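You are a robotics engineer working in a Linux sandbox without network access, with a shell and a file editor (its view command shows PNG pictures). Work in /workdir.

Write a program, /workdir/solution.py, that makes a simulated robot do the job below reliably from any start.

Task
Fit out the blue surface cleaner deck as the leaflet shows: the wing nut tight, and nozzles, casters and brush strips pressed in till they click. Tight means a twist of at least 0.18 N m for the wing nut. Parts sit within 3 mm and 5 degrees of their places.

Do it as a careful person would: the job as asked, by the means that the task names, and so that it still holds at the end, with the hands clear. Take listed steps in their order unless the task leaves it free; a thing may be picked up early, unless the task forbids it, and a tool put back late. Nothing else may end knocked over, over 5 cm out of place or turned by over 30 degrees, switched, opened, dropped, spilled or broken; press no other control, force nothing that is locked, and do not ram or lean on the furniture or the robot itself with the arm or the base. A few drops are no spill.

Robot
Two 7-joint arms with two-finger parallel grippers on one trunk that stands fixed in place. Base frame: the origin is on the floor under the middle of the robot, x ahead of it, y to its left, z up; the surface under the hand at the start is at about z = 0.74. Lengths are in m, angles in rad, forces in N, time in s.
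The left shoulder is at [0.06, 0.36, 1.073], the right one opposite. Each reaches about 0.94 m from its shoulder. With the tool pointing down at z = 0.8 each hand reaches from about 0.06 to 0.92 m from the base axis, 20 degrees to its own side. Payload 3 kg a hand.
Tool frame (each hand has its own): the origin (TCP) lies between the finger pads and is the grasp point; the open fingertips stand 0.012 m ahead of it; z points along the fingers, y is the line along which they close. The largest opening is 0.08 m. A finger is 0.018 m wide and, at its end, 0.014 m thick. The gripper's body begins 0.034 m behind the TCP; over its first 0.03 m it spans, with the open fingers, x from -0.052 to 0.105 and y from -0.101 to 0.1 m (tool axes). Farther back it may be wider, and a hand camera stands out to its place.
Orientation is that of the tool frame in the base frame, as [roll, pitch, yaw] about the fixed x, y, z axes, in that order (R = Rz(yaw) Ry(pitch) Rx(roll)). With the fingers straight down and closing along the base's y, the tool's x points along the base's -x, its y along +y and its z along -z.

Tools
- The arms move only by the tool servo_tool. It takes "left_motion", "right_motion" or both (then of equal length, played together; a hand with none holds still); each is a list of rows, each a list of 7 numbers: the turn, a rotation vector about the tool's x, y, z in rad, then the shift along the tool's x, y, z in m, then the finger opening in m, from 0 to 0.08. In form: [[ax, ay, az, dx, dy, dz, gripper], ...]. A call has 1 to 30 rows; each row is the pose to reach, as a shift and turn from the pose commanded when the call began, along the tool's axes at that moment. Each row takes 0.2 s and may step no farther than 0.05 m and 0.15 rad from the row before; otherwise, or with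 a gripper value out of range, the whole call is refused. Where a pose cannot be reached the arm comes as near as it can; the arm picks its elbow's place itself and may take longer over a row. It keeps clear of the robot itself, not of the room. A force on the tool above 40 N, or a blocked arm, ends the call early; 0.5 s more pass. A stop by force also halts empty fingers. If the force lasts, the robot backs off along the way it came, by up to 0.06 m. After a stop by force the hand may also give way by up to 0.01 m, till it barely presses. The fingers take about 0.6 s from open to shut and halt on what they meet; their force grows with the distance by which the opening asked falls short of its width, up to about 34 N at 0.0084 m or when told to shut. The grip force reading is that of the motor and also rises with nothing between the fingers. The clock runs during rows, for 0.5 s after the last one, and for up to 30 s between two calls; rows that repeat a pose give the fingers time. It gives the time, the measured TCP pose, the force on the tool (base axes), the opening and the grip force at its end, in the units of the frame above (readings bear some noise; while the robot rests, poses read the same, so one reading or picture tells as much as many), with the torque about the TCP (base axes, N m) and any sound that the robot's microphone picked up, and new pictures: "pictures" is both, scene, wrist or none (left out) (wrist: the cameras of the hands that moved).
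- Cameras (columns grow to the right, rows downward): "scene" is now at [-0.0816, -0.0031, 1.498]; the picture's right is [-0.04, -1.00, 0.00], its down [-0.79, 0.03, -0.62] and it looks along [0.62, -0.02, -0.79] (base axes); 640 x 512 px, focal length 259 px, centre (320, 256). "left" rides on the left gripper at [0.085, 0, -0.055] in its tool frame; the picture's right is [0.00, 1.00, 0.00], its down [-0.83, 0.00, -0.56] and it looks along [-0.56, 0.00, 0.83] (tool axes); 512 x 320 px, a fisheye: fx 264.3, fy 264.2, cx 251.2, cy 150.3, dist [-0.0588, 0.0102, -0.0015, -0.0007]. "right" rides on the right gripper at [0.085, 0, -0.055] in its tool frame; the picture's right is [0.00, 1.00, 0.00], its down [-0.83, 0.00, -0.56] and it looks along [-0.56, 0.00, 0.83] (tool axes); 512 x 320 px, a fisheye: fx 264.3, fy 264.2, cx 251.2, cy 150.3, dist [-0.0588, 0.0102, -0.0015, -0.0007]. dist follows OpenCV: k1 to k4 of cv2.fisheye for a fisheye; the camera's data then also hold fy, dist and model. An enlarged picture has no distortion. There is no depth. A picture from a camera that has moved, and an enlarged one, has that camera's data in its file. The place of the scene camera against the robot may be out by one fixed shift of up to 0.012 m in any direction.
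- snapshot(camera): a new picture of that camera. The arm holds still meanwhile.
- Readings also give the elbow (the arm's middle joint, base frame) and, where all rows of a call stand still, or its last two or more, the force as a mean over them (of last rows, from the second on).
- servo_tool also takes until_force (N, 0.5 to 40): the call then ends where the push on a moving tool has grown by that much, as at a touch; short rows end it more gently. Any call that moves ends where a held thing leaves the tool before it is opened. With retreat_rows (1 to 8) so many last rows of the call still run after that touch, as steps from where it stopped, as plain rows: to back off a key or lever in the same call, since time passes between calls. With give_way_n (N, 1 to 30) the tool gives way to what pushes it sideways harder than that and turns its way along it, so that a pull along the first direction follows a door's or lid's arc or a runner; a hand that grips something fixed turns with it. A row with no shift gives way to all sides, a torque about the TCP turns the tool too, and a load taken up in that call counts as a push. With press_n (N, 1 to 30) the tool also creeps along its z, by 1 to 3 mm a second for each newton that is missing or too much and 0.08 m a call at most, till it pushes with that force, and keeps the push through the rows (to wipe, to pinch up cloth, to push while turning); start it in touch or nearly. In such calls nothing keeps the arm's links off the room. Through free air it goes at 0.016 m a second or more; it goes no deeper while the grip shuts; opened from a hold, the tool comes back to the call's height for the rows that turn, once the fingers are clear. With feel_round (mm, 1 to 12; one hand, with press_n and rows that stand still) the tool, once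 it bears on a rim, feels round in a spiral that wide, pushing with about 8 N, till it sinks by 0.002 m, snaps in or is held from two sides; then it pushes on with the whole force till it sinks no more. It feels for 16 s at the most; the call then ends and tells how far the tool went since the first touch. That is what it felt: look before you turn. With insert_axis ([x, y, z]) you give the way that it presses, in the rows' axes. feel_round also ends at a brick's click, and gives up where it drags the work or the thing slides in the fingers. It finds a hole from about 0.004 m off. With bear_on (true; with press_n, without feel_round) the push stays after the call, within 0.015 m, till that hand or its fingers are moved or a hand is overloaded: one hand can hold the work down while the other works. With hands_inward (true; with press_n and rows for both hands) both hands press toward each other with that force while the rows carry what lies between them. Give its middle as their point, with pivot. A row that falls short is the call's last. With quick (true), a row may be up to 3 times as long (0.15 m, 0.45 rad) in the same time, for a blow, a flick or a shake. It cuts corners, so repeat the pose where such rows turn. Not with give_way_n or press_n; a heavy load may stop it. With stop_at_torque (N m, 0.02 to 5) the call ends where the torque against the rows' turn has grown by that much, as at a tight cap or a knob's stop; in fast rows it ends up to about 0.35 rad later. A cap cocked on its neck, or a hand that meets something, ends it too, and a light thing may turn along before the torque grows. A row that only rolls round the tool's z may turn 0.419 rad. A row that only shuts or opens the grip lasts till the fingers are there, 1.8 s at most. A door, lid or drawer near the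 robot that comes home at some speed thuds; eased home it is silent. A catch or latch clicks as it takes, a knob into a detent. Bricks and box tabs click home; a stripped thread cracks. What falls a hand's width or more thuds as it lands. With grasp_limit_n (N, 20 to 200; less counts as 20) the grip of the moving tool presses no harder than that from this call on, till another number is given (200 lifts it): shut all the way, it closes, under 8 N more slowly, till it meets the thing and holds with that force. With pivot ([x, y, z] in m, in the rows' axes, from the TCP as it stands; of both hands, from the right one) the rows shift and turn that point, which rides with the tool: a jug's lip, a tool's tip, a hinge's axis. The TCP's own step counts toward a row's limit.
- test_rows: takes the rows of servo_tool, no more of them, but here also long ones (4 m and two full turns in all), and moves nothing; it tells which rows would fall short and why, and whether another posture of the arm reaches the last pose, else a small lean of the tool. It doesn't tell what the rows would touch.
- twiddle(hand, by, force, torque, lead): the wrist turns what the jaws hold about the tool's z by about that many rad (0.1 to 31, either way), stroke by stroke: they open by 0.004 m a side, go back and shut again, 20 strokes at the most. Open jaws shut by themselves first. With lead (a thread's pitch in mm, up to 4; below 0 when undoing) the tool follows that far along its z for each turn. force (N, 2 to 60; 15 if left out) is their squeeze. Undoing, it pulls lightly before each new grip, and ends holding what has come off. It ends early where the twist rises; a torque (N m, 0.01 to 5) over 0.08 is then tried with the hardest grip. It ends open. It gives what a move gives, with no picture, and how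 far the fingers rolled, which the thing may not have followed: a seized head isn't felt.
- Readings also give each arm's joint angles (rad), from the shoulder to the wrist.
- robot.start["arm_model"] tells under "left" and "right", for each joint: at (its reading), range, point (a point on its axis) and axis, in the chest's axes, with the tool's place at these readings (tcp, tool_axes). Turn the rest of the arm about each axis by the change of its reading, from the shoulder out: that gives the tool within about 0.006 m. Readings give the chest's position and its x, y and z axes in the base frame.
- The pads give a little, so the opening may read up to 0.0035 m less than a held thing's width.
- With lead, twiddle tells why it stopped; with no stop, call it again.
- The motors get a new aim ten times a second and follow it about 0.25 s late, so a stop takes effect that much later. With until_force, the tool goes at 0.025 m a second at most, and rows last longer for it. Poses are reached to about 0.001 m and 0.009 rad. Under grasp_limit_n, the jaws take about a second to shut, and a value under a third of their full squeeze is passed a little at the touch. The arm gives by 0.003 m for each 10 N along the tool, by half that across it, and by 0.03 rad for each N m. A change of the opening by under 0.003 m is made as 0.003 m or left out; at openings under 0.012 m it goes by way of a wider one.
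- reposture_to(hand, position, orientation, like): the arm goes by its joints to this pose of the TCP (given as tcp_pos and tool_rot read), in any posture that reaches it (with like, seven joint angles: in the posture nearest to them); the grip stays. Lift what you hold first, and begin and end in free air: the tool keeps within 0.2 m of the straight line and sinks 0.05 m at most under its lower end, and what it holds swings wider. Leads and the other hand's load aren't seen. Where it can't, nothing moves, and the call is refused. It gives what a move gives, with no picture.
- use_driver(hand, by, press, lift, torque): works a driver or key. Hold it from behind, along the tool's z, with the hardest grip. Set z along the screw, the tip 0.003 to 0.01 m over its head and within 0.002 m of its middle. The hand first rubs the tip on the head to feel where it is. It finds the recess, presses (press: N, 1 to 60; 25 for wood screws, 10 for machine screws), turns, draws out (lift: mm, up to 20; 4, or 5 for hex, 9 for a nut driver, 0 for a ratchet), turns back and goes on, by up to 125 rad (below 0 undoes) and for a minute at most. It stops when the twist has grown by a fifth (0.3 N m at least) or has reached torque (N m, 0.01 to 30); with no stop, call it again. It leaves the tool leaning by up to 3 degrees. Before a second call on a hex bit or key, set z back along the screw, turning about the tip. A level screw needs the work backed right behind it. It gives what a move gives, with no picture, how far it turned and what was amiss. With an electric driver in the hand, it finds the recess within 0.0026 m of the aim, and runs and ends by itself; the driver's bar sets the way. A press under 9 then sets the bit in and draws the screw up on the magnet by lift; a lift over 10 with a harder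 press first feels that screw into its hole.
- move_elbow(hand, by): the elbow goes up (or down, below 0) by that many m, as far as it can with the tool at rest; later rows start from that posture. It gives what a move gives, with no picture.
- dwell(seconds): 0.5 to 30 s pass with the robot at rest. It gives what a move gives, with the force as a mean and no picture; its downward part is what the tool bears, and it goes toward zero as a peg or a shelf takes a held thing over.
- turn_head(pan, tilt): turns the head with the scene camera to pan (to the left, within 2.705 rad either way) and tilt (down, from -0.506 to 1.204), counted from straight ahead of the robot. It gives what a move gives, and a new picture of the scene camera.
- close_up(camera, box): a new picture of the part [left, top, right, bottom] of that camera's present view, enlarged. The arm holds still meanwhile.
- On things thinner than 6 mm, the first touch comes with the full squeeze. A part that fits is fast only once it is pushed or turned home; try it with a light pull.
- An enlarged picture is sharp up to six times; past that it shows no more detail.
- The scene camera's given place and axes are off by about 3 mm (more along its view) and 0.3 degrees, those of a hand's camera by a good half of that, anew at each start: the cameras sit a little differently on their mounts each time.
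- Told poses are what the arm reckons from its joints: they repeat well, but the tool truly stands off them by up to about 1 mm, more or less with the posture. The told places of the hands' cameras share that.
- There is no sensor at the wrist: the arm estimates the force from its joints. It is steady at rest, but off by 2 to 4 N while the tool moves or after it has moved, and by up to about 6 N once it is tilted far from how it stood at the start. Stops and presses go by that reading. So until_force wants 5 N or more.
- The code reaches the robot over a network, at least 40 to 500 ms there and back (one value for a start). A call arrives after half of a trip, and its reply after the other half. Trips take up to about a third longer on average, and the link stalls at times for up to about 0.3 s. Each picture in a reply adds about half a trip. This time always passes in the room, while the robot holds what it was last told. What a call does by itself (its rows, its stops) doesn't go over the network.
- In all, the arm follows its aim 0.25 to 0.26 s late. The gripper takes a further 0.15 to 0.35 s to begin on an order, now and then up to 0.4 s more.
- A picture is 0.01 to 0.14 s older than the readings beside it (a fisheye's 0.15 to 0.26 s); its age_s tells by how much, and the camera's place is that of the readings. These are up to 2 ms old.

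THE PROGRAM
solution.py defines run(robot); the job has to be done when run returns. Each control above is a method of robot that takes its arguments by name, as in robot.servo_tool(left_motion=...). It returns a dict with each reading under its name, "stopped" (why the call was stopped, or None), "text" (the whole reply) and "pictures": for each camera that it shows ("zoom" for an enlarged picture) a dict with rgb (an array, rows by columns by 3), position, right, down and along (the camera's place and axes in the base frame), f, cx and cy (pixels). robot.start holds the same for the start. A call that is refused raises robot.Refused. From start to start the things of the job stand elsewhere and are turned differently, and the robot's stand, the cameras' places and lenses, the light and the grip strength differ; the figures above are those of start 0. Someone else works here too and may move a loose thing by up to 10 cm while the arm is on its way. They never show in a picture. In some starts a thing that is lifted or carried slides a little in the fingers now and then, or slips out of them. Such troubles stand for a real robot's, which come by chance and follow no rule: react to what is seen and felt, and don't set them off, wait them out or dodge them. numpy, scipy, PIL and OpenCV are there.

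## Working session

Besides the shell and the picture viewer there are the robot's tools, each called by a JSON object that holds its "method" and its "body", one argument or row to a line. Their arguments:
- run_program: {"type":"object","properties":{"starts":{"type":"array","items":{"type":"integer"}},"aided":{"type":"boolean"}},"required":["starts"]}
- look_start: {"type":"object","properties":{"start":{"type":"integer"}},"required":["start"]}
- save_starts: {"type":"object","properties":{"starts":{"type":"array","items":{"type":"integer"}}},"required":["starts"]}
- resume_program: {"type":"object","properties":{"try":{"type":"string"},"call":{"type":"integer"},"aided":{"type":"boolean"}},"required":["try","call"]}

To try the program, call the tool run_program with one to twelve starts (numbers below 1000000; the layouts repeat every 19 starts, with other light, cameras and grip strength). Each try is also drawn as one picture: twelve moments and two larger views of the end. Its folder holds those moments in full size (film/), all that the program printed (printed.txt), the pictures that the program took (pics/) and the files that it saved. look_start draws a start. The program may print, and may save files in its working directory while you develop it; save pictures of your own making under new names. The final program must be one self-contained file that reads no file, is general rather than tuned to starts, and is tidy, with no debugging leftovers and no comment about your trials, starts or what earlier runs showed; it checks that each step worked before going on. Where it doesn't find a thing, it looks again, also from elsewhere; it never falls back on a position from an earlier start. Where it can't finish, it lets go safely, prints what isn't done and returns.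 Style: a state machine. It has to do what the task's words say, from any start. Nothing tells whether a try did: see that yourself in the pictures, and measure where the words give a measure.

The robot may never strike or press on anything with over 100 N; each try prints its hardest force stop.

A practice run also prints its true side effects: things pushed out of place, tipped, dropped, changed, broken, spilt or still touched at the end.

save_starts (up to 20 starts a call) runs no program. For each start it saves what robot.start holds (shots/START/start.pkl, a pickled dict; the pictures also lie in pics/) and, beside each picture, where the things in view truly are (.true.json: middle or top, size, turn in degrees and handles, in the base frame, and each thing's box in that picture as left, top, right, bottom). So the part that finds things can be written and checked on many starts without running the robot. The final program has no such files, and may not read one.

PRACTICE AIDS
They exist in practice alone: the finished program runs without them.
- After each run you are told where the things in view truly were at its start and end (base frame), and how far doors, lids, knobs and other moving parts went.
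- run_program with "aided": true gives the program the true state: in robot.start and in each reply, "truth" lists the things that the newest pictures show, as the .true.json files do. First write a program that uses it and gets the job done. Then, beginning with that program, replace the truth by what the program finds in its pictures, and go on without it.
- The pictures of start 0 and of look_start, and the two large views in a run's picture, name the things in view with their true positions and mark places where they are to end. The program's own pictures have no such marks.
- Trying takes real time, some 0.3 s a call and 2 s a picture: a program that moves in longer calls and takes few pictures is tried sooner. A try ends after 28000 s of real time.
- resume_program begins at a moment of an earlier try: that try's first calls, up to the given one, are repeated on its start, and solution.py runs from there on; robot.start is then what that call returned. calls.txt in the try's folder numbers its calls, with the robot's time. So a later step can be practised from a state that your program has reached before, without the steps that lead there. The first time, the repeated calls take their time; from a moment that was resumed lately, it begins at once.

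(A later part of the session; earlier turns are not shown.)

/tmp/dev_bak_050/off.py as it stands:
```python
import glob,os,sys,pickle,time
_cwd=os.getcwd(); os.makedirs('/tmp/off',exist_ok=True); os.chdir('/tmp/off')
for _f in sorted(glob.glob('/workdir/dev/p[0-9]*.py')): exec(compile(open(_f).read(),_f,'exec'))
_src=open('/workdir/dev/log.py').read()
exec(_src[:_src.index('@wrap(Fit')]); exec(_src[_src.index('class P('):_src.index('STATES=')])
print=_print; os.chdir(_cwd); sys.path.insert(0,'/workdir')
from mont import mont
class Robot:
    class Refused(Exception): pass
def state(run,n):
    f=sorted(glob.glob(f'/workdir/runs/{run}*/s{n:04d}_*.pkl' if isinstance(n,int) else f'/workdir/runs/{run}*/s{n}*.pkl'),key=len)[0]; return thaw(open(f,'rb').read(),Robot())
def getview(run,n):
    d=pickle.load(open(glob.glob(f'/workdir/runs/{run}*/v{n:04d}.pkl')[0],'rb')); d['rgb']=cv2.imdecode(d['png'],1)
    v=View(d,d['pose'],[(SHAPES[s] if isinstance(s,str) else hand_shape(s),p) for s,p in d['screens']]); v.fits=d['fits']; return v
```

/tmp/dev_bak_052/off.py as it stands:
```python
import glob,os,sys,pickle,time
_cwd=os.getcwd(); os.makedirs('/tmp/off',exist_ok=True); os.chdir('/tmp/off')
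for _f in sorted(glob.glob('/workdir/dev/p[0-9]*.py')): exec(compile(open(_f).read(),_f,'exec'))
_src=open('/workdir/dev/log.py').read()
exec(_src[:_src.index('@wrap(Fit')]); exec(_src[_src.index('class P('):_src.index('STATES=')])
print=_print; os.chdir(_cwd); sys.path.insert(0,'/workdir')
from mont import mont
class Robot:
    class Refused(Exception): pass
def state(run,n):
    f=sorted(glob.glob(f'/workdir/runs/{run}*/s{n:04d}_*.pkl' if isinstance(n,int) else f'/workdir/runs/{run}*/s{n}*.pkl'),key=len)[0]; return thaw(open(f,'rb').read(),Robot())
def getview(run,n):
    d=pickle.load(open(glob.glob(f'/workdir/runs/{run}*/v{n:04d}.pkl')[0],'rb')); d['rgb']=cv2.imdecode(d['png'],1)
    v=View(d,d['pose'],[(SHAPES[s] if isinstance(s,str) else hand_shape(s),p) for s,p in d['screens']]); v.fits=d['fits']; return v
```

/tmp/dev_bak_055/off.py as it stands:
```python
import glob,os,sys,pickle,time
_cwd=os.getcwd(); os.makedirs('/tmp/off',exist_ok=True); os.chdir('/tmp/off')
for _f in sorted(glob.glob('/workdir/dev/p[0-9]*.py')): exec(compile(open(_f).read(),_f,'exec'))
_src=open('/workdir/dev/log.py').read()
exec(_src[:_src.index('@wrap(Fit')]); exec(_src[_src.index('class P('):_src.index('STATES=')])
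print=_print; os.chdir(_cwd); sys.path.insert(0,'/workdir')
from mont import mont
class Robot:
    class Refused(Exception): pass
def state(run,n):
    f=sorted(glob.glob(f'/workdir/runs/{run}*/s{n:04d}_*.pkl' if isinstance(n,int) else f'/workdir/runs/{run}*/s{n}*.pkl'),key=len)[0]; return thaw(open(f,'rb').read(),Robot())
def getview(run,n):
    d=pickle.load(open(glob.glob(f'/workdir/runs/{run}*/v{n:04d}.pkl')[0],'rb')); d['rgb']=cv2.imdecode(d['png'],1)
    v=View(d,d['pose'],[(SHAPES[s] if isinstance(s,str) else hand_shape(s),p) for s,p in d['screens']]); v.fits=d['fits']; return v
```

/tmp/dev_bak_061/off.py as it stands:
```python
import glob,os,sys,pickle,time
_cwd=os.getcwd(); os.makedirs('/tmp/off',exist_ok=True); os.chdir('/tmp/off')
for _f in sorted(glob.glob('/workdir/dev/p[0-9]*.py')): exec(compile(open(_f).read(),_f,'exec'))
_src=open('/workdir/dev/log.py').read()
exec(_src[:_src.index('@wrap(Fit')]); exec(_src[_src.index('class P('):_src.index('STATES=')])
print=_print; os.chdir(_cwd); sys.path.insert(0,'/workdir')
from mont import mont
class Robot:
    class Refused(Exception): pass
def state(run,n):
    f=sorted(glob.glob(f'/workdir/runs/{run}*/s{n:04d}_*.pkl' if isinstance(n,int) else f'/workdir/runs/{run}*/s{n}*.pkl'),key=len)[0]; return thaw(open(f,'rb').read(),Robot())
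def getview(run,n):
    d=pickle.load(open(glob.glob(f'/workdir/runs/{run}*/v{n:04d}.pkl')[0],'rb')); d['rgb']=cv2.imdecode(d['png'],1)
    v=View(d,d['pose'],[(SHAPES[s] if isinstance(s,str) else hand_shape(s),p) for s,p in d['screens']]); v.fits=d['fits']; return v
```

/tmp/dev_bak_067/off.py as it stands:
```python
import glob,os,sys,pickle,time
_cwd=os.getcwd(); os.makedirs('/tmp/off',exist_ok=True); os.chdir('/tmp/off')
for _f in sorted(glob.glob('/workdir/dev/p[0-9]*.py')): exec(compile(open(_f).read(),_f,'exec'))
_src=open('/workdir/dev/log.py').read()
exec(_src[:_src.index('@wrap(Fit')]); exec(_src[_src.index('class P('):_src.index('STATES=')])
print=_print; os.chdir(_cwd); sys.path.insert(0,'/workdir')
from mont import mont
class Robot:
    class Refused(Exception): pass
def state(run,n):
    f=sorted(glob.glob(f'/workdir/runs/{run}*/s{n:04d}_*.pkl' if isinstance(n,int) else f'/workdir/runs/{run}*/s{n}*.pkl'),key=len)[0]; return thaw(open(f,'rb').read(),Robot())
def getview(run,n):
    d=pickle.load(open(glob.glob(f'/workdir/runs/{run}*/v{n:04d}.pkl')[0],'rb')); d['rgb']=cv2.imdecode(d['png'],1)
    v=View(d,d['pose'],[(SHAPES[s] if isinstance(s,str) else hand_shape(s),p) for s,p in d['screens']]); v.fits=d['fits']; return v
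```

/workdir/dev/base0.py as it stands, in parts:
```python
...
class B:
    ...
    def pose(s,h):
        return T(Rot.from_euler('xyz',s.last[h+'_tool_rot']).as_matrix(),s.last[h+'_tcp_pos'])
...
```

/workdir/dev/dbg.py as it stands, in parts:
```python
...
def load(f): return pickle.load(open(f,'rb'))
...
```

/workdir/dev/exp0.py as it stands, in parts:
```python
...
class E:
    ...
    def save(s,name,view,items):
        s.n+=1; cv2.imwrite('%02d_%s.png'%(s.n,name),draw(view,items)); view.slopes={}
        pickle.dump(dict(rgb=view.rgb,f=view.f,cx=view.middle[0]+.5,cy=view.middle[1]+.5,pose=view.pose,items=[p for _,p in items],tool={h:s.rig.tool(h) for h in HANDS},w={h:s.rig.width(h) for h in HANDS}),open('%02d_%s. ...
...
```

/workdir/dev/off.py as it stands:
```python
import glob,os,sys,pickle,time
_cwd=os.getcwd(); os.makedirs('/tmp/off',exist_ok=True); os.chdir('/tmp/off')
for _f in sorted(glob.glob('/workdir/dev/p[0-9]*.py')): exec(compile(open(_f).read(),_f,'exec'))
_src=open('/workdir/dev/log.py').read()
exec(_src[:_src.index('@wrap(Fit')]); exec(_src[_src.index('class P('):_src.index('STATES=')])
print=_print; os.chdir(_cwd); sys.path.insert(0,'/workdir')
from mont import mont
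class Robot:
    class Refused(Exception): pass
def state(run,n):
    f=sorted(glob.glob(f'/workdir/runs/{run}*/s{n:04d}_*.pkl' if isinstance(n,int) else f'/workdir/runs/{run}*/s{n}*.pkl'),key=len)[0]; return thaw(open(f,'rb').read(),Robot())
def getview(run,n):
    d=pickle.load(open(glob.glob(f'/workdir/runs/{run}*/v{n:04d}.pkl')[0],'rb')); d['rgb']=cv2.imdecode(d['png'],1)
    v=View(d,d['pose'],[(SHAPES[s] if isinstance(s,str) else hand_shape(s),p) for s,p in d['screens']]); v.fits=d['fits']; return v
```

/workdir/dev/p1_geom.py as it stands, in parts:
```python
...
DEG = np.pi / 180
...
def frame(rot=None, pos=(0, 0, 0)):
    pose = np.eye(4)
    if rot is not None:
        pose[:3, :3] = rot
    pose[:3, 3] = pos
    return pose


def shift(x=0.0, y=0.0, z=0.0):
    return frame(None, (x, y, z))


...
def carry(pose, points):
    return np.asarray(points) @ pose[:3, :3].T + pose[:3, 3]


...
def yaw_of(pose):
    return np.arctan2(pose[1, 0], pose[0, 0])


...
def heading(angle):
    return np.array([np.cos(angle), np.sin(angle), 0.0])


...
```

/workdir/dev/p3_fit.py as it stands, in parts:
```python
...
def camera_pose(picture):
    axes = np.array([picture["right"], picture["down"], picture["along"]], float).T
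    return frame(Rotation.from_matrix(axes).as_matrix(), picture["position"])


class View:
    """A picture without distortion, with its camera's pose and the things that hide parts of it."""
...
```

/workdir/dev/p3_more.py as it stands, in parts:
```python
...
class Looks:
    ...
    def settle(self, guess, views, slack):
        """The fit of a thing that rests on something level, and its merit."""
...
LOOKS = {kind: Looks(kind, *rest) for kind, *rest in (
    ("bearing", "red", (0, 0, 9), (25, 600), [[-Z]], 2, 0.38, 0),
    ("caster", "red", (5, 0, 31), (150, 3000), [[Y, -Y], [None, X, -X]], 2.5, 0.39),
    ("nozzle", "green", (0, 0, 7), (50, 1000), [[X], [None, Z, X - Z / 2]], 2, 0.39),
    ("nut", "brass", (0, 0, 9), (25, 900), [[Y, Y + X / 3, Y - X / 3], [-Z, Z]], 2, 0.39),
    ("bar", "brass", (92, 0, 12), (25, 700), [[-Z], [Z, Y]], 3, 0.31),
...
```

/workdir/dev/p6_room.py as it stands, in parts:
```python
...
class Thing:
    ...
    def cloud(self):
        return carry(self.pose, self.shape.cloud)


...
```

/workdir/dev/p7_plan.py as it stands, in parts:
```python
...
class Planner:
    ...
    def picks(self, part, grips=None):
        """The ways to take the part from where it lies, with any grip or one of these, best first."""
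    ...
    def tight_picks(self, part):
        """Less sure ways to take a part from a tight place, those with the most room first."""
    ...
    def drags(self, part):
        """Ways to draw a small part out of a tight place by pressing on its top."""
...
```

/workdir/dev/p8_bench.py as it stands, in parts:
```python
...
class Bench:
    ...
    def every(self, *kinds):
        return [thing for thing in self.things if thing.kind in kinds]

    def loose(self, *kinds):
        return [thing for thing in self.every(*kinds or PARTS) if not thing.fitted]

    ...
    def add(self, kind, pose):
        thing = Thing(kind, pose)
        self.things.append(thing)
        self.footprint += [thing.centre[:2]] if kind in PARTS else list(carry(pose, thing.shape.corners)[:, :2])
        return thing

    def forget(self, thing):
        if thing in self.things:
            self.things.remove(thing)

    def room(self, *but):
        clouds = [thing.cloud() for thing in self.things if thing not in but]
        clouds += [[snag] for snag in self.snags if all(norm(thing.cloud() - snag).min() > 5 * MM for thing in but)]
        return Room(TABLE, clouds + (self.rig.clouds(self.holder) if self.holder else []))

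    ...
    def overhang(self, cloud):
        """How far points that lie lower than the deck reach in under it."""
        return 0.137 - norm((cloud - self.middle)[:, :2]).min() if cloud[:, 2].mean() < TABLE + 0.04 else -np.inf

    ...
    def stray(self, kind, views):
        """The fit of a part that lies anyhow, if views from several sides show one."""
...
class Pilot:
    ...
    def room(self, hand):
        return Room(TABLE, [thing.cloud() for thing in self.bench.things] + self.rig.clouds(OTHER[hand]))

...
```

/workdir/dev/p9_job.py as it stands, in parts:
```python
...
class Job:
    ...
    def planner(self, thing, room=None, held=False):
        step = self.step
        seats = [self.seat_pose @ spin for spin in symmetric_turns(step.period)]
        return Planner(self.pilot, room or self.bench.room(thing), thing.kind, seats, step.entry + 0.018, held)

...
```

View /workdir/v/a.png

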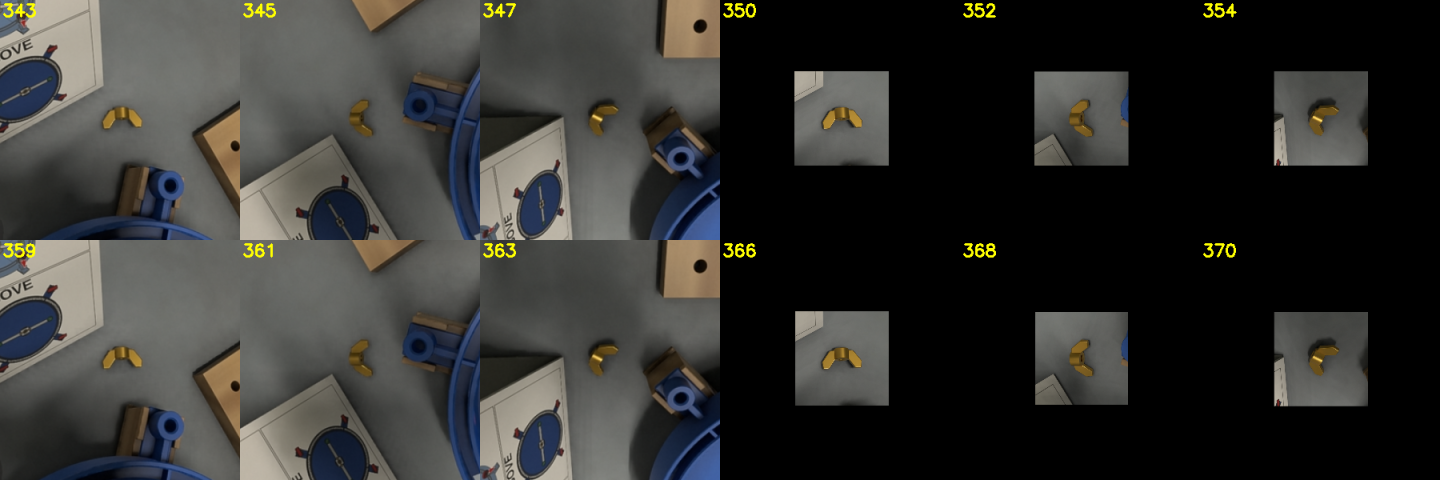

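```bash
cd /workdir; sed -n 292,445p dev/p9_job.py; ls runs/062_start526/*.pkl | grep '/s' | head -30
```

```text
        step, host = self.step, self.host(self.step)
        mate, shape = host.pose @ step.mate_pose, SHAPES[step.mate]
        if step.kind == "strip":
            fit = Fit(shape, mate, [self.strip_view(hand, host)], [0.002, 0.002, 0.02, 3 * MM, 3 * MM, 0.3 * MM], (3, 2, 1, 0.7))
            change = fit.pose @ inverse(mate) @ seat
            return shift(*change[:2, 3], seat[2, 3]) @ turn(Z, yaw_of(change)) if fit.score > 0.2 else seat
        point = carry(seat, SHAPES[step.kind].centre * [1, 1, 0])
        view = self.bench.view(hand, point + 0.012 * Z, 0.04, host)
        fit = Fit(shape, mate, [view], [0.002, 0.002, 0.005, 3 * MM, 3 * MM, 0.3 * MM], (4, 2, 1, 0.7))
        if fit.score < 0.35 or sum(match.shown for match in fit.matches) < 60:
            return seat
        change = shift(*(carry(fit.pose @ inverse(mate), point) - point) * [1, 1, 0])
        if step.kind == "bearing":
            host.pose = self.bench.cradle.pose = change @ host.pose
        return change @ seat

    def height_over(self, hand, seat):
        centre = SHAPES[self.step.kind].centre
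        return (carry(self.rig.load_pose(hand), centre) - carry(seat, centre))[2]

    def press(self, hand, force, **options):
        down = self.rig.tool(hand)[:3, :3].T @ -Z
        self.rig.stay(hand, 6, press_n=force, insert_axis=down.tolist(), **options)

    def lead_in(self, hand, seat):
        """Puts a strip into the groove with one end first, draws that end up to its rib, and brings the rest down."""
        grip = self.rig.loads[hand].grip
        centre, end, side = seat[:3, 3], carry(seat, strip_end(grip) * [1, 1, 0]), np.sign(strip_end(grip)[1])
        poses = [turn_about(centre, side * along / STRIP_RADIUS * Z) @ turn_about(end, side * lean * DEG * unit(centre - end))
                 @ seat @ grip.pose for along, lean in ((-3, 5.5), (0.6, 5.5), (0.8, 0))]
        self.rig.glide(hand, raised(poses[0], 0.015), step=0.01, rest=2)
        self.rig.glide(hand, *(raised(pose, 3.5 * MM) for pose in poses), step=0.002, until_force=15)

    def insert(self, hand, seat):
        """Lowers the part onto its mate and presses it home; tells whether it got there."""
        rig, step, grip = self.rig, self.step, self.rig.loads[hand].grip
        low = {"nut": NUT_TRAVEL + 2 * MM, "nozzle": 6 * MM, "strip": 6 * MM}.get(step.kind, 5 * MM)
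        if step.kind == "strip":
            self.lead_in(hand, seat)
        else:
            rig.glide(hand, raised(seat, step.entry + 4 * MM) @ grip.pose, step=0.01, rest=2)
        for _ in range(3):
            height = self.height_over(hand, seat)
            rig.glide(hand, raised(rig.tool(hand), -height - 2 * MM), step=0.003, until_force=7)
            if self.height_over(hand, seat) > low:
                self.press(hand, 9)
            if self.height_over(hand, seat) < low or step.kind == "strip" or self.latched:
                break
            self.press(hand, 10, feel_round=4)
        if self.height_over(hand, seat) > low:
            return self.latched
        for force in (14, 19, 24, 30) if step.clicks else (8,):
            self.press(hand, force)
            if self.latched:
                return True
        return not step.clicks

    def sits(self, hand, thing):
        """Whether a close look shows a part in its place on the spindle."""
        view = self.bench.view(hand, thing.centre, min(thing.shape.radius, 0.1) + 0.015, thing)
        fit = Fit(thing.shape, thing.pose, [view], [0.02, 0.02, 0.1, MM, MM, 3 * MM], (4, 2, 1))
        if fit.score < 0.3 or gap_between(fit.pose, thing.pose)[0] > 3.5 * MM or righted(thing.kind, fit.pose, [view])[2, 2] < 0:
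            return False
        if thing.kind in ("bar", "nut"):
            thing.pose = thing.pose @ turn(Z, yaw_of(inverse(thing.pose) @ fit.pose))
        return True

    def stroke(self, hand, angle, pace, torque):
        """Takes the nut and turns it on; tells whether the twist grew by that torque."""
        tool, count = self.rig.tool(hand), int(angle / pace) + 1
        poses = [tool @ turn(Z, a) @ shift(z=PITCH * a / (2 * np.pi)) for a in np.linspace(0, angle, count + 1)]
        stopped = self.rig.play(hand, poses + poses[-1:], 0, stop_at_torque=torque)["stopped"]
        if not 10 * MM < self.rig.width(hand) < 22 * MM or (stopped and "torque" not in stopped):
            self.let_go(hand, 0.052)
            raise Setback("the fingers do not hold the wing nut by its hub")
        return bool(stopped)

    # ------------------------------------------------------------ states

    def prepare(self):
        for hand in HANDS:
            self.rig.calibrate(hand)
        return self.find_deck

    def find_deck(self):
        for hand in HANDS:
            self.pilot.park(hand)
        for pan, tilt in ((0, 0.87), (0.4, 0.8), (-0.4, 0.8), (0, 0.6)):
            if not self.bench.deck:
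                self.bench.find_deck(pan, tilt)
        if not self.bench.deck:
            return self.give_up
        hand = self.pilot.aim(self.bench.middle, self.bench.middle + 0.42 * Z - 0.02 * self.setbacks * X)
        if not hand:
            return self.give_up
        self.bench.measure_deck(hand)
        self.steps = leaflet_steps(self.bench.deck.pose)
        self.bench.notice(hand)
        self.plan_search()
        return self.survey

    def survey(self):
        """Looks over the bench until all parts are found."""
        if not (self.bench.lacks(*PARTS, "block") and self.viewpoints):
            return self.next_step
        self.look_on()
        return self.survey

    def next_step(self):
        self.step = next((step for step in self.steps if not step.thing), None)
        self.pilot.failed, self.bench.snags, self.viewpoints = [], [], []
        self.setbacks, self.rig.clicked = 0, False
        if not self.step:
            return self.finish
        if not self.bench.loose(self.step.kind):
            self.plan_search(self.step.kind)
        return self.choose

    def search(self):
        """Looks on until the part that is sought shows."""
        self.look_on()
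        return self.search if self.viewpoints and self.bench.lacks(self.sought) else self.choose

    def choose(self):
        """Picks the part, the hand and the grip that get it to its seat most easily."""
        bench, limit = self.bench, 12
        if self.deck_astray and not bench.holder:
            return self.check_deck
        if self.viewpoints and bench.lacks(self.sought):
            return self.search
        if bench.holder:
            return self.uncover
        for self.thing in bench.assembly:
            if self.thing.kind == self.step.kind == "nut":
                return self.tighten
        for self.thing in bench.loose():
            if self.thing.kind == self.step.kind and self.is_home(self.thing):
                self.thing.pose = shift(*self.seat_pose[:3, 3]) @ turn(Z, yaw_of(self.thing.pose))
                return self.tick_off
            if self.may_lift and not self.steps[1].thing and self.is_trapped(self.thing, wholly=True):
                return self.lift_deck
        self.visit, self.aside = None, False
        for thing in self.candidates():
            planner = self.planner(thing)
            pick, limit = planner.best_pick(planner.picks(thing.pose), limit)
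            if pick:
                self.thing, self.visit = thing, pick
        return self.pick if self.visit else self.make_room

    def make_room(self):
        """No part of the kind can go to its seat from where it lies: one of them, or what hems it in, is moved."""
        things, self.aside = self.candidates(), True
        if not things:
            return self.give_up
runs/062_start526/s0000_prepare.pkl
runs/062_start526/s0004_find_deck.pkl
runs/062_start526/s0032_survey.pkl
runs/062_start526/s0037_survey.pkl
runs/062_start526/s0041_survey.pkl
runs/062_start526/s0048_survey.pkl
runs/062_start526/s0053_choose.pkl
runs/062_start526/s0053_next_step.pkl
runs/062_start526/s0053_pick.pkl
runs/062_start526/s0053_survey.pkl
runs/062_start526/s0062_route.pkl
runs/062_start526/s0062_seat.pkl
runs/062_start526/s0077_choose.pkl
runs/062_start526/s0077_next_step.pkl
runs/062_start526/s0077_pick.pkl
runs/062_start526/s0077_tick_off.pkl
runs/062_start526/s0086_route.pkl
runs/062_start526/s0086_seat.pkl
runs/062_start526/s0098_choose.pkl
runs/062_start526/s0098_make_room.pkl
runs/062_start526/s0098_next_step.pkl
runs/062_start526/s0098_pick.pkl
runs/062_start526/s0098_tick_off.pkl
runs/062_start526/s0107_lay_down.pkl
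runs/062_start526/s0114_choose.pkl
runs/062_start526/s0114_search.pkl
runs/062_start526/s0120_choose.pkl
runs/062_start526/s0120_pick.pkl
runs/062_start526/s0128_hand_over.pkl
runs/062_start526/s0128_route.pkl
```

```bash
cd /workdir; cat dev/p6_room.py; sed -n 1,140p dev/p8_bench.py
```

```text
# ---------------------------------------------------------------- keeping clear of things

# Boxes in the tool frame, in mm: x from, to; y from, to; z from, to; the margin to keep.  The hand is the
# same on both sides of y = 0.  The first three are a finger, whose y counts from the face of its pad.
HAND_BOXES = MM * np.array([(-9, 9, 0, 14.5, -6.2, 12.2, 0.9), (-10, 10, 0, 21, -15, -6, 1.5),
                            (-10.5, 10.5, 0, 26.5, -35, -15, 1.5), (-21, 21, 0, 101, -110, -34, 4),
                            (-32, 32, 0, 101, -110, -70, 5), (-53, -20, 0, 17, -100, -44, 5),
                            (76, 99, 0, 13, -85, -50, 5), (95, 112, 0, 13, -85, -60, 5),
                            (20, 90, 0, 13, -100, -72, 5), (-62, 62, 0, 62, -155, -107, 8),
                            (-48, 48, 0, 48, -250, -107, 8)])
MARGINS = HAND_BOXES[:, 6]
LINK_RADIUS = 0.075


def tilt_of(tool):
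    return np.arccos(np.clip(-tool[2, 2], -1, 1))


def hand_boxes(opening, shut=None):
    """Low and high corners of the hand's boxes; the fingers fill their way from opening to shut."""
    low, high = HAND_BOXES[:, 0:6:2].copy(), HAND_BOXES[:, 1:6:2].copy()
    low[:3, 1] += (opening if shut is None else shut) / 2
    high[:3, 1] += opening / 2
    return low, high


def hand_corners(opening):
    low, high = hand_boxes(opening)
    picks = cuboid((0, 1), (0, 1), (0, 1))
    corners = low[:, None] + picks * (high - low)[:, None]
    return np.concatenate([corners, corners * [1, -1, 1]], axis=1)


@functools.lru_cache(maxsize=64)
def hand_cloud(opening_mm):
    """Points on the hand's surface, in the tool frame."""
    clouds = []
    for k, (low, high) in enumerate(zip(*hand_boxes(opening_mm * MM))):
        counts = ((high - low) / (3 * MM if k < 3 else 9 * MM)).astype(int) + 2
        grid = cuboid(*(np.linspace(a, b, n) for a, b, n in zip(low, high, counts)))
        clouds.append(grid[np.any((grid == low) | (grid == high), axis=1)])
    cloud = np.concatenate(clouds)
    return np.concatenate([cloud, cloud * [1, -1, 1]])


def hand_gaps(local, opening, shut=None):
    """For each of the hand's boxes, the distance of the nearest of these points of the tool frame; inside, below 0."""
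    local = local[(np.abs(local[:, 0] - 0.025) < 0.11) & (np.abs(local[:, 1]) < 0.125) & (local[:, 2] < 0.035)]
    if not len(local):
        return np.full(len(HAND_BOXES), 0.03)
    local = np.column_stack([local[:, 0], np.abs(local[:, 1]), local[:, 2]]).T.astype(np.float32)
    low, high = (corner.astype(np.float32)[..., None] for corner in hand_boxes(opening, shut))
    low[3:, 1] = -1
    beyond = np.maximum(low - local, local - high)
    outside = np.maximum(beyond, 0)
    return (np.sqrt(np.sum(outside * outside, axis=1)) + np.minimum(beyond.max(axis=1), 0)).min(axis=1)


def hand_shape(opening):
    """The fingers as they hide things from a camera."""
    outline = [(0, 12.2), (13, 12.2), (15, -6), (26.5, -24), (26.5, -36), (0, -36)]
    fingers = [[(x, side * (y + opening / MM / 2), z) for x in (-9.6, 9.6) for y, z in outline] for side in (-1, 1)]
    body = cuboid((-21, 21), (-101, 101), (-110, -35))
    return Screen([Solid(corners) for corners in fingers + [body]])


def link_points(arm, joints):
    """Middles of balls that cover an arm from its shoulder to its wrist."""
    points = arm.chain(joints)[0][..., [1, 2, 3, 5, 6], :]
    shares = np.array([0.25, 0.5, 0.75, 1.0])[:, None, None]
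    between = points[..., None, :-1, :] * (1 - shares) + points[..., None, 1:, :] * shares
    return between.reshape(*points.shape[:-2], -1, 3)


class Thing:
    def __init__(self, kind, pose):
        self.kind, self.shape, self.pose, self.fitted = kind, SHAPES[kind], pose, False

    @property
    def centre(self):
        return carry(self.pose, self.shape.centre)

    def cloud(self):
        return carry(self.pose, self.shape.cloud)


class Room:
    """What a hand, its load and its arm have to keep clear of."""

    def __init__(self, table, clouds):
        self.table = table
        self.cloud = np.concatenate([np.empty((0, 3)), *clouds])
        self.tree, self.columns = cKDTree(self.cloud), self.cloud.T.astype(np.float32)

    def hand_room(self, tool, opening, shut=None):
        """The least distance between the hand and anything, less the margins."""
        lowest = (hand_corners(opening) @ tool[2, :3]).min(axis=1) + tool[2, 3] - self.table
        back = inverse(tool).astype(np.float32)
        gaps = hand_gaps((back[:3, :3] @ self.columns + back[:3, 3:]).T, opening, shut)
        return (np.minimum(gaps, lowest + 2 * MM * (np.arange(len(gaps)) == 0)) - MARGINS).min()

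    def gap(self, points, most=0.03):
        return min(self.tree.query(points, distance_upper_bound=most)[0].min(), most)

    def arm_clear(self, arm, joints):
        balls = link_points(arm, joints)
        near = self.tree.query(balls, distance_upper_bound=LINK_RADIUS)[0] < LINK_RADIUS
        return ~(near | (balls[..., 2] < self.table + LINK_RADIUS + 0.01)).any(axis=-1)


# ---------------------------------------------------------------- ways to hold the parts

PAD = cuboid((-8.9, 8.9), (0,), (-6.2, 12.2)) * MM


class Grip:
    """The tool's pose in a part's frame.  Only a fitting grip may put the part in its place.

    A grip that leans has its pads aslant by that angle, until the part tips as they shut on it.
    """

    def __init__(self, pose, spot, width, cost, fitting, lean=0.0):
        self.pose, self.spot, self.width, self.cost, self.fitting, self.lean = pose, spot, width, cost, fitting, lean

    def moved_to(self, pose):
        return Grip(pose, self.spot, self.width, self.cost, self.fitting, self.lean)

    def leaning(self, angle):
        """The grip with the hand's back leant outward by that angle from a strip's curve."""
        pose = turn_about(self.spot, (angle - self.lean) * unit(np.cross(Z, self.spot))) @ self.pose
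        return Grip(pose, self.spot, self.width, self.cost + 4 * (angle - self.lean), False, angle)

    @property
    def awkwardness(self):
        """What speaks against fitting the part with this grip."""
        return self.cost + 2 * (tilt_of(self.pose) / (30 * DEG)) ** 2


def grips_at(spot, closings, width, cost, fitting=False, low=-99, high=99, step=15):
    """Grips that close on the spot along these lines, from all sides, with the pads between low and high in z."""
    grips = []
    for closing in closings:
        first = -Z if abs(closing[2]) < 0.9 else X
        first = unit(first - closing * (first @ closing))
        for pitch in np.arange(0, 360, step) * DEG:
            along = spins(closing, pitch) @ first
            for across in (closing, -closing):
                rot = np.column_stack([np.cross(across, along), across, along])
                heights = PAD @ rot[2] / MM
                tcp = np.array([*spot[:2], np.clip(spot[2], low - heights.min(), high - heights.max())])
                grips.append(Grip(frame(rot, tcp * MM), np.array(spot) * MM, width * MM, cost,
                                  fitting and along[2] < -0.65))
    return grips


def all_round(count):
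    return [heading(k * np.pi / count) for k in range(count)]


def strip_end(grip):
    """The end of a strip that lies on the hand camera's side, in the strip's frame."""
    return STRIP_RADIUS * MM * heading(np.sign(grip.pose[1, 0]) * STRIP_HALF) + 8 * MM * Z


def strip_grips(angle):
    """A strip is fitted from near its middle, with one of its ends in the hand camera's view."""
    way = heading(angle * DEG)
    grips = [grip for low, cost in ((16, 0), (25, 0.6))
             for grip in grips_at(way * STRIP_RADIUS + (low + 4) * Z, [way], 8, cost + abs(angle) / 22, abs(angle) == 11, low)]
    for grip in grips:
        x, _, z = carry(inverse(grip.pose), strip_end(grip)) / MM - [85, 0, -55]
        grip.fitting &= bool(x < -0.15 * z)
    grips += [grip.leaning(lean * DEG) for grip in grips for lean in (15, 28) if tilt_of(grip.pose) < 20 * DEG]
    return grips + grips_at(way * STRIP_RADIUS + 18 * Z, [Z], 37, 2 + abs(angle) / 20)


GRIPS = {
    "bearing": grips_at((0, 0, 5), all_round(12), 32, 0, True, low=1.2),
    "bar": (grips_at((0, 0, 8), [Y], 26, 0, True, low=1.5)
            + [grip for x in (-50, 50) for grip in grips_at((x, 0, 8), [Y, Z], 12, 2)]),
    "nut": (grips_at((0, 0, 8), [Y], 15, 0, True, low=4) + grips_at((0, 0, 16), [X], 40, 0.3, True, step=7.5)
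            + grips_at((0, 0, 7), [Z], 15, 1.5)),
    "nozzle": (grips_at((0, 0, 7), all_round(6), 21.2, 0, True, low=2)
               + grips_at((0, 0, -7), all_round(6), 9, 0, high=-1.5) + grips_at((0, 0, 0.7), [Z], 27.5, 1.5)),
    "caster": (grips_at((0, 0, 27), [Y], 23.4, 0, True) + grips_at((5, 0, 29), [X], 36, 0.7, True)
               + grips_at((0, 0, -10), all_round(6), 10, 0, high=-1.5) + grips_at((2, 0, 14.5), [Z], 65, 2)
               + [grip for angle in (-45, -22, 22) for grip in grips_at((5, 0, 29), [spins(Y, angle * DEG) @ X], 36, 1.5)]),
    "strip": [grip for angle in (0, -11, 11, -22, 22, -33, 33) for grip in strip_grips(angle)],
    "deck": (grips_at((0, 0, 70), [Y], 8.4, 0, low=62, step=360)
             + grips_at((0, 0, 83), all_round(2), 6, 20, low=78.2, step=360)),
}


# ---------------------------------------------------------------- what is known of the bench

PARTS = {"bearing": 1, "bar": 1, "nut": 1, "nozzle": 2, "caster": 4, "strip": 4}
LOOK_ALIKES = (("block",), ("strip",), ("caster", "bearing"), ("bar", "nut"), ("nozzle",))


def symmetric_turns(period):
    return [turn(Z, k * period * DEG) for k in range(360 // period)]


class Bench:
    """The things on the bench, as far as the pictures have shown them.

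    Hints are points that deserve a closer look; snags are points at which the fingertips have met something unseen.
    """

    def __init__(self, rig):
        self.rig, self.things, self.deck, self.cradle = rig, [], None, None
        self.hints, self.footprint, self.snags = [], [], []

    @property
    def holder(self):
        """The hand that holds the deck aside, if one does."""
        return next((hand for hand, load in self.rig.loads.items() if load.thing is self.deck), None)

    @property
    def middle(self):
        """The point of the bench under the spindle of the deck in its cradle."""
        return self.cradle.pose[:3, 3]

    @property
    def assembly(self):
        return [self.deck] + [thing for thing in self.things if thing.fitted]

    def every(self, *kinds):
        return [thing for thing in self.things if thing.kind in kinds]

    def loose(self, *kinds):
        return [thing for thing in self.every(*kinds or PARTS) if not thing.fitted]

    def fallen(self, *kinds):
        """The loose parts that lie on the deck."""
        return [thing for thing in self.loose(*kinds)
                if thing.centre[2] > TABLE + 0.04 and norm(thing.centre - self.middle) < 0.2]

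    def lacks(self, *kinds):
        return any(len(self.every(kind)) < PARTS.get(kind, 1) for kind in kinds)

    def add(self, kind, pose):
        thing = Thing(kind, pose)
        self.things.append(thing)
        self.footprint += [thing.centre[:2]] if kind in PARTS else list(carry(pose, thing.shape.corners)[:, :2])
        return thing

    def forget(self, thing):
        if thing in self.things:
            self.things.remove(thing)

    def room(self, *but):
        clouds = [thing.cloud() for thing in self.things if thing not in but]
        clouds += [[snag] for snag in self.snags if all(norm(thing.cloud() - snag).min() > 5 * MM for thing in but)]
        return Room(TABLE, clouds + (self.rig.clouds(self.holder) if self.holder else []))

    def bare_room(self):
        """The room with no loose parts in it, and with the deck in its cradle."""
        home = self.cradle.pose @ inverse(self.deck.pose)
        return Room(TABLE, [thing.cloud() for thing in self.things if thing.kind not in ("deck", *PARTS)]
                    + [carry(home, thing.cloud()) for thing in self.assembly])

    def move_deck(self, pose):
        change = pose @ inverse(self.deck.pose)
        for thing in self.assembly:
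            thing.pose = change @ thing.pose

    def overhang(self, cloud):
        """How far points that lie lower than the deck reach in under it."""
        return 0.137 - norm((cloud - self.middle)[:, :2]).min() if cloud[:, 2].mean() < TABLE + 0.04 else -np.inf

    def view(self, hand, point, radius, *but):
        """An enlarged picture; it knows what stands in the way."""
        view = self.rig.look(hand, point, radius)
        view.screens = self.rig.screens() + [(thing.shape, thing.pose) for thing in self.things if thing not in but
                                             and (thing.fitted or thing.kind in ("deck", "cradle", "block", "leaflet"))]
        return view

    def head_view(self, picture, point, radius):
        whole = View(picture, camera_pose(picture))
        zoom = self.rig.enlarge("scene", whole.project(point), radius * whole.scale(point) * np.array([1, 0.8]))
        return View(zoom, whole.pose, self.rig.screens())

    def find_deck(self, pan, tilt):
        """Finds the deck roughly with the head's camera, and the leaflets that stand in a row behind it."""
        picture = self.rig.call("turn_head", pan=pan, tilt=tilt)["pictures"]["scene"]
        whole, looks = View(picture, camera_pose(picture)), LOOKS["deck"]
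        for pixel, area in whole.blobs(looks.colour, TABLE + looks.mark[2]):
            point = whole.on_level(pixel, TABLE + looks.mark[2])
            if not self.deck and looks.areas[0] / 2 < area < looks.areas[1] and norm(point[:2]) < 1.1:
                view = self.head_view(picture, point, 0.4)
                fit = looks.search(view, view.project(point), [TABLE], 0.06)
                if fit.merit > looks.least:
                    self.deck, self.cradle = self.add("deck", fit.pose), self.add("cradle", fit.pose)
        for aside in (0, 0.66) if self.deck else ():
            point = self.deck.pose[:3, 3] + [0.29, aside, LOOKS["leaflet"].mark[2]]
            view = self.head_view(picture, point, 0.48)
            fit = LOOKS["leaflet"].search(view, view.project(point), [TABLE], 0.14)
            if fit.merit > LOOKS["leaflet"].least:
                self.add("leaflet", fit.pose)

    def refit(self, thing, views, slack):
        """Fits a known thing anew, and tells whether it showed well enough for that."""
        looks = LOOKS[thing.kind]
        fit = looks.settle(thing.pose, views, slack)
        if fit.merit > looks.least:
            thing.pose = fit.pose
        return fit.merit > looks.least

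    def confirm(self, hand, thing):
        """Fits a loose part anew from close by, unless the deck hides it; tells whether it may still be there."""
        standing = thing.pose[2, 2] > 0.995 and thing.pose[2, 3] < TABLE + 4 * MM
        looks = LOOKS[thing.kind] if standing else close_looks(thing.kind)
        view = self.view(hand, thing.centre, min(thing.shape.radius, 0.1) + 0.02)
        if view.shows(thing.cloud()[::7], thing.shape).mean() < 0.25:
            return True
        fit = looks.along_curve(looks.settle(thing.pose, [view], 6 * MM), view)
        pixel = view.project(carry(thing.pose, looks.mark))
        if fit.merit < 0.75 and thing.shape.radius < 0.06:
            other = looks.search(view, pixel, self.floors(view, pixel), 0.01)
            fit = other if other.merit > fit.merit + 0.08 else fit
        paint = looks.paint_share(fit.pose, view)[0]
        if fit.score < min(0.48 - 0.23 * paint, 0.35) or paint < 0.2:
            return False
        thing.pose = righted(thing.kind, fit.pose, [view])
        return True

    def measure_deck(self, hand):
        """Fits the deck from above.  Its x is to be the long side of the key, and points to the right if it can."""
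        deck, looks = self.deck, LOOKS["deck"]
        view = self.view(hand, deck.centre, 0.21)
```

```bash
cd /workdir; cat runs/067_start1001/pics/350_zoom.json; python - <<'E'
from PIL import Image
import glob
fs=['runs/067_start1001/film/11_1129s.png','runs/067_start1001/pics/347_zoom.png','runs/067_start1001/pics/345_zoom.png']
ims=[Image.open(f).convert('RGB') for f in fs]
ims=[i.resize((int(i.width*480/i.height),480)) for i in ims]
W=sum(i.width for i in ims)
o=Image.new('RGB',(W,480));x=0
for i in ims:o.paste(i,(x,0));x+=i.width
o.save('v/b.png')
E
```

```text
{"position": [0.7521, -0.0333, 1.0176], "right": [-0.5002, -0.7909, 0.3524], "down": [-0.8659, 0.4572, -0.2028], "along": [-0.0007, -0.4066, -0.9136], "f": 1607.3, "cx": 254.1, "cy": 257.9, "age_s": 0.204}
```

View /workdir/v/b.png

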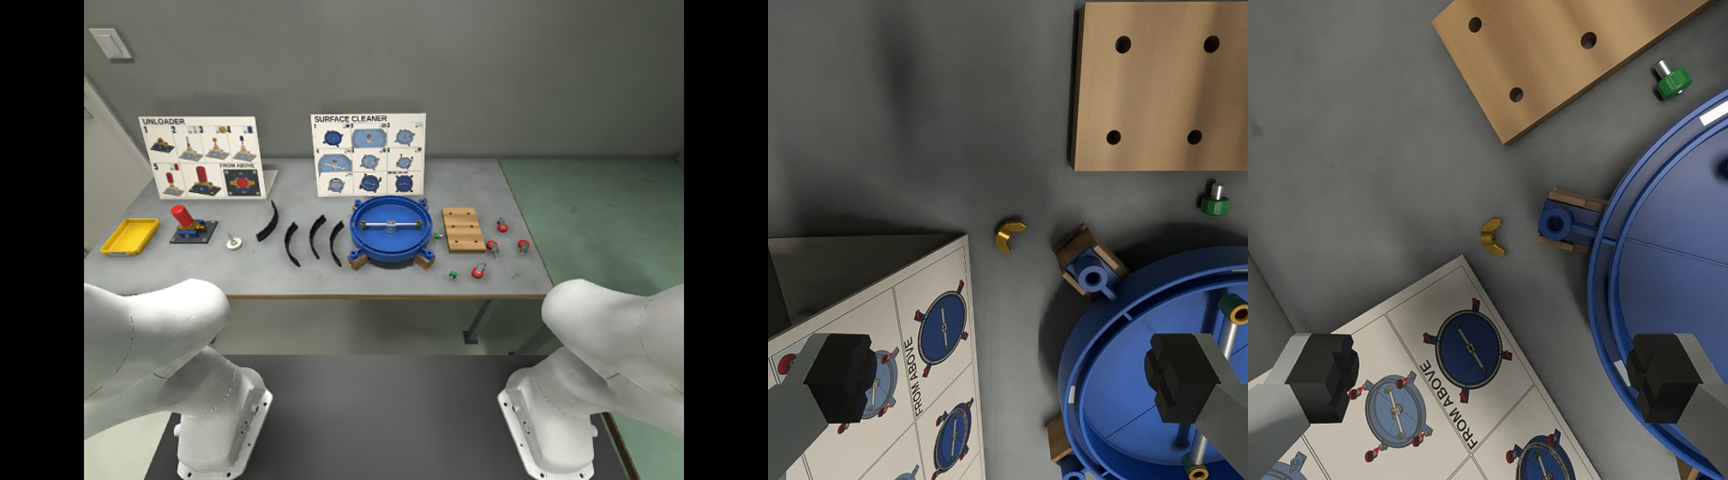

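```bash
cd /workdir; cat > /tmp/t1.py <<'E'
exec(open('/workdir/dev/off.py').read())
j=state('062_start526','0098_choose'); j.rig.clicked=False
b=j.bench
nut=b.loose('nut')[0]
print(j.step.kind, nut.pose[:3,3], [ (t.kind,np.round(t.pose[:3,3],3).tolist()) for t in b.things if t.kind in('leaflet','block','deck')])
def lying(c,yaw):
    x=heading(yaw); z=heading(yaw+np.pi/2); y=np.cross(z,x)
    p=frame(np.column_stack([x,y,z]))
    p=shift(*(np.array(c)-carry(p,nut.shape.centre)))@p
    return p
nut.pose=lying((0.751,-0.152,0.7475),62*DEG)
print(nut.cloud().min(0),nut.cloud().max(0), b.overhang(nut.cloud()))
pl=j.planner(nut)
for f in ('picks','tight_picks','drags','touches'):
    t=time.time(); r=getattr(pl,f)(nut.pose); print(f,len(r),round(time.time()-t,1))
for name,but in (('no leaflet',b.every('leaflet')),('no deck',b.assembly),('no cradle',[b.cradle])):
    pl=j.planner(nut,b.room(nut,*but))
    print(name,len(pl.picks(nut.pose)),len(pl.tight_picks(nut.pose)),len(pl.drags(nut.pose)))
E
python /tmp/t1.py; grep -n "leaflet" dev/p2_shapes.py dev/p3*.py | head; grep -n -A8 "def leaflet" dev/p2_shapes.py
```

```text
nut [ 0.728 -0.121  0.747] [('deck', [0.565, -0.019, 0.74]), ('leaflet', [0.783, 0.056, 0.74]), ('block', [0.594, -0.274, 0.74])]
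[ 0.733 -0.168  0.74 ] [ 0.763 -0.13   0.755] -0.07984999883962451
picks 0 0.5
tight_picks 16 6.6
drags 24 3.3
touches 69 2.3
no leaflet 4 16 0
no deck 4 16 24
no cradle 0 16 25
dev/p2_shapes.py:138:def leaflet_shape():
dev/p2_shapes.py:153:          "leaflet": leaflet_shape(), "backing": backing_shape(), "groove": groove_shape(),
dev/p3_more.py:253:    ("leaflet", "white", (78, 0, 135), (40000, 300000), [[None]], 10, 0.5))}
138:def leaflet_shape():
139-    """The origin is the middle of the panel's foot; it leans back along x."""
140-    panel = Solid(plate([(0, 2), (3, 0), (152, 263), (149, 265)], (-210, 210)), painted=True)
141-    prop = Solid(plate([(0, 0), (190, 0), (95, 160)], (-210, 210)), drawn=False, hides=False)
142-    return Shape([panel], step=8, spacing=8, bulk=[panel, prop])
143-
144-
145-def stand_shape():
146-    """A white foot with a steel pin in it, which belongs to another kit on the bench."""
```

```bash
cd /workdir; cut -c1-110 runs/067_start1001/calls.txt | sed -n '100,175p' | awk '{printf "%s | ", $0; if (NR%2==0) print ""}'; grep -n -A32 "def stray" dev/p8_bench.py; grep -n -A14 "^class View" dev/p*.py | head -30; grep -n -A10 "def look" dev/p5_rig.py
```

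```text
100 225.7 s servo_tool | 101 227.5 s servo_tool | 
102 229.4 s servo_tool | 103 231.5 s servo_tool | 
104 248.7 s servo_tool | 105 251.2 s reposture_to | 
106 253.4 s reposture_to | 107 254.6 s servo_tool | 
108 256.1 s servo_tool | 109 256.4 s close_up | 
110 259.6 s servo_tool | 111 259.8 s close_up | 
112 262.0 s servo_tool | 113 262.2 s close_up | 
114 280.3 s reposture_to | 115 281.6 s servo_tool | 
116 281.9 s close_up | 117 285.9 s servo_tool | 
118 286.2 s close_up | 119 288.4 s servo_tool | 
120 288.6 s close_up | 121 319.9 s servo_tool | 
122 321.9 s reposture_to | 123 323.9 s reposture_to | 
124 325.6 s servo_tool | 125 325.9 s close_up | 
126 327.6 s servo_tool | 127 329.0 s servo_tool | 
128 331.5 s servo_tool | 129 335.4 s servo_tool | 
130 336.4 s servo_tool | 131 338.2 s servo_tool | 
132 339.6 s servo_tool | 133 341.9 s servo_tool | 
134 344.2 s reposture_to | 135 345.4 s servo_tool | 
136 346.9 s servo_tool | 137 347.2 s close_up | 
138 347.6 s close_up | 139 360.7 s reposture_to | 
140 362.6 s servo_tool | 141 362.9 s close_up | 
142 365.4 s servo_tool | 143 367.2 s servo_tool | 
144 368.6 s servo_tool | 145 370.5 s servo_tool | 
146 375.8 s servo_tool | 147 378.0 s reposture_to | 
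148 380.1 s reposture_to | 149 382.1 s servo_tool | 
150 383.3 s servo_tool | 151 385.5 s servo_tool | 
152 386.9 s servo_tool | 153 388.6 s servo_tool | 
154 391.1 s servo_tool | 155 393.0 s reposture_to | 
156 394.2 s servo_tool | 157 396.0 s servo_tool | 
158 396.2 s close_up | 159 396.7 s close_up | 
160 408.7 s reposture_to | 161 410.0 s servo_tool | 
162 410.2 s close_up | 163 413.3 s servo_tool | 
164 413.6 s close_up | 165 416.3 s servo_tool | 
166 416.5 s close_up | 167 435.6 s servo_tool | 
168 437.7 s reposture_to | 169 438.9 s servo_tool | 
170 439.3 s close_up | 171 443.0 s servo_tool | 
172 443.3 s close_up | 173 447.6 s servo_tool | 
174 447.8 s close_up | 175 474.0 s servo_tool | 
249:    def stray(self, kind, views):
250-        """The fit of a part that lies anyhow, if views from several sides show one."""
251-        looks = close_looks(kind)
252-        strange = [view.masks[looks.colour] & ~self.explained(view, looks.colour) for view in views]
253-        strange = [cv2.morphologyEx(np.uint8(mask), cv2.MORPH_OPEN, np.ones((2, 2))) > 0 for mask in strange]
254-        fit = looks.anyhow(views, strange, lambda pose: self.has_room(kind, pose))
255-        if not fit:
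256-            return None
257-        cloud = carry(fit.pose, looks.shape.cloud)
258-        if kind == "bearing" and fit.pose[2, 2] < 0:
259-            fit.pose = fit.pose @ turn_about(looks.shape.centre, np.pi * X)
260-        elif kind == "strip" and fit.pose[2, 2] > 0.98 and cloud[:, 2].min() < TABLE + 0.01 and self.room().gap(cloud) > 8 * MM:
261-            standing = shift(*fit.pose[:2, 3], TABLE) @ turn(Z, yaw_of(fit.pose))
262-            fit.pose = LOOKS[kind].settle(standing, views, 12 * MM).pose
263-        fit.pose = righted(kind, fit.pose, views)
264-        return fit
265-
266-    def notice(self, hand):
267-        """Brings the list of things up to date with all that a hand camera shows."""
268-        wide = self.view(hand, carry(self.rig.camera(hand), 0.3 * Z), 1)
269-        for leaflet in self.every("leaflet"):
270-            self.refit(leaflet, [wide], 0.016)
271-        for thing in self.loose(*PARTS, "block"):
272-            share, count = LOOKS[thing.kind].paint_share(thing.pose, wide)
273-            if count > len(thing.shape.paint) / 4 and share < 0.1:
274-                looks = LOOKS[thing.kind]
275-                fit = looks.settle(thing.pose, [self.view(hand, thing.centre, thing.shape.radius + 0.03)], 6 * MM)
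276-                if fit.seen > 0.7 and fit.merit < 0.7 * looks.least:
277-                    self.forget(thing)
278-        for kinds in LOOK_ALIKES:
279-            tried = []
280-            areas = min(LOOKS[kind].areas[0] for kind in kinds), max(LOOKS[kind].areas[1] for kind in kinds)
281-            while len(tried) < 12 and self.lacks(*kinds):
dev/p3_fit.py:17:class View:
dev/p3_fit.py-18-    """A picture without distortion, with its camera's pose and the things that hide parts of it."""
dev/p3_fit.py-19-
dev/p3_fit.py-20-    def __init__(self, picture, pose, screens=()):
dev/p3_fit.py-21-        self.rgb = np.asarray(picture["rgb"])
dev/p3_fit.py-22-        self.f = picture["f"]
dev/p3_fit.py-23-        self.middle = np.array([picture["cx"], picture["cy"]]) - 0.5
dev/p3_fit.py-24-        self.size = np.array(self.rgb.shape[1::-1])
dev/p3_fit.py-25-        self.pose, self.eye = pose, pose[:3, 3]
dev/p3_fit.py-26-        self.screens, self.known = list(screens), []
dev/p3_fit.py-27-        self.slopes = {}
dev/p3_fit.py-28-
dev/p3_fit.py-29-    def project(self, points):
dev/p3_fit.py-30-        local = (np.asarray(points) - self.eye) @ self.pose[:3, :3]
dev/p3_fit.py-31-        return self.middle + self.f * local[..., :2] / np.maximum(local[..., 2:], 1e-3)
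139:    def look(self, hand, point, radius):
140-        """A view of all within that radius of the point."""
141-        camera, lens = self.camera(hand), self.lenses[hand]
142-        local = carry(inverse(camera), point)
143-        half = np.clip(lens["f"] * np.arctan(radius / norm(local)), 30, 165)
144-        return View(self.enlarge(hand, fisheye_pixel(lens, local), np.array([half, 0.625 * half])), camera)
145-
146-    def calibrate(self, hand):
147-        """Finds how the hand camera truly sits, from where it shows the open finger pads."""
148-        views = []
149-        for side in (-1, 1):
```

```bash
cd /workdir; cat > /tmp/t2.py <<'E'
exec(open('/workdir/dev/off.py').read())
import json
from PIL import Image
j=state('062_start526','0098_choose'); j.rig.clicked=False
b=j.bench
nut=b.loose('nut')[0]; b.forget(nut)
def V(n):
    d=json.load(open(f'/workdir/runs/067_start1001/pics/{n}_zoom.json')); d['rgb']=np.array(Image.open(f'/workdir/runs/067_start1001/pics/{n}_zoom.png').convert('RGB'))
    return View(d,camera_pose(d),[(t.shape,t.pose) for t in b.things if t.fitted or t.kind in("deck","cradle","block","leaflet")])
for ns in ((366,368,370),(350,352,354)):
    fit=b.stray('nut',[V(n) for n in ns]); print(fit.merit, np.round(fit.pose,3))
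    nut=b.add('nut',fit.pose)
    print(nut.cloud().min(0),nut.cloud().max(0), b.overhang(nut.cloud()))
    pl=j.planner(nut)
    for f in ('picks','tight_picks','drags','touches'):
        t=time.time(); r=getattr(pl,f)(nut.pose); print(f,len(r),round(time.time()-t,1))
    b.forget(nut)
L=b.every('leaflet')[0]; print(np.round(L.pose,3))
for n in (359,361,363):
    f=LOOKS['leaflet'].settle(L.pose,[V(n)],0.016); print(f.merit,f.pose[:3,3],yaw_of(f.pose)/DEG)
pickle.dump(fit.pose,open('/tmp/nutpose.pkl','wb'))
E
python /tmp/t2.py
```

```text
0.6758187595972646 [[ 0.456 -0.136 -0.88   0.759]
 [ 0.845 -0.244  0.476 -0.158]
 [-0.279 -0.96   0.004  0.745]
 [ 0.     0.     0.     1.   ]]
[ 0.732 -0.169  0.737] [ 0.763 -0.132  0.753] -0.07974321458904957
picks 0 0.2
tight_picks 0 6.5
drags 0 2.8
touches 65 2.7
0.689838658034194 [[ 0.452 -0.138 -0.881  0.759]
 [ 0.847 -0.244  0.472 -0.158]
 [-0.28  -0.96   0.006  0.745]
 [ 0.     0.     0.     1.   ]]
[ 0.732 -0.169  0.738] [ 0.763 -0.132  0.753] -0.07982043180987958
picks 0 0.2
tight_picks 0 7.1
drags 0 2.7
touches 68 2.5
[[ 1.    -0.018  0.     0.783]
 [ 0.018  1.    -0.     0.056]
 [-0.     0.     1.     0.74 ]
 [ 0.     0.     0.     1.   ]]
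0.5106745350482788 [0.784 0.054 0.74 ] 1.5698686548660639
0.5169836637837724 [0.782 0.056 0.74 ] 1.5934741175120504
0.6069657056544661 [0.782 0.056 0.74 ] 1.5319295817577492
```

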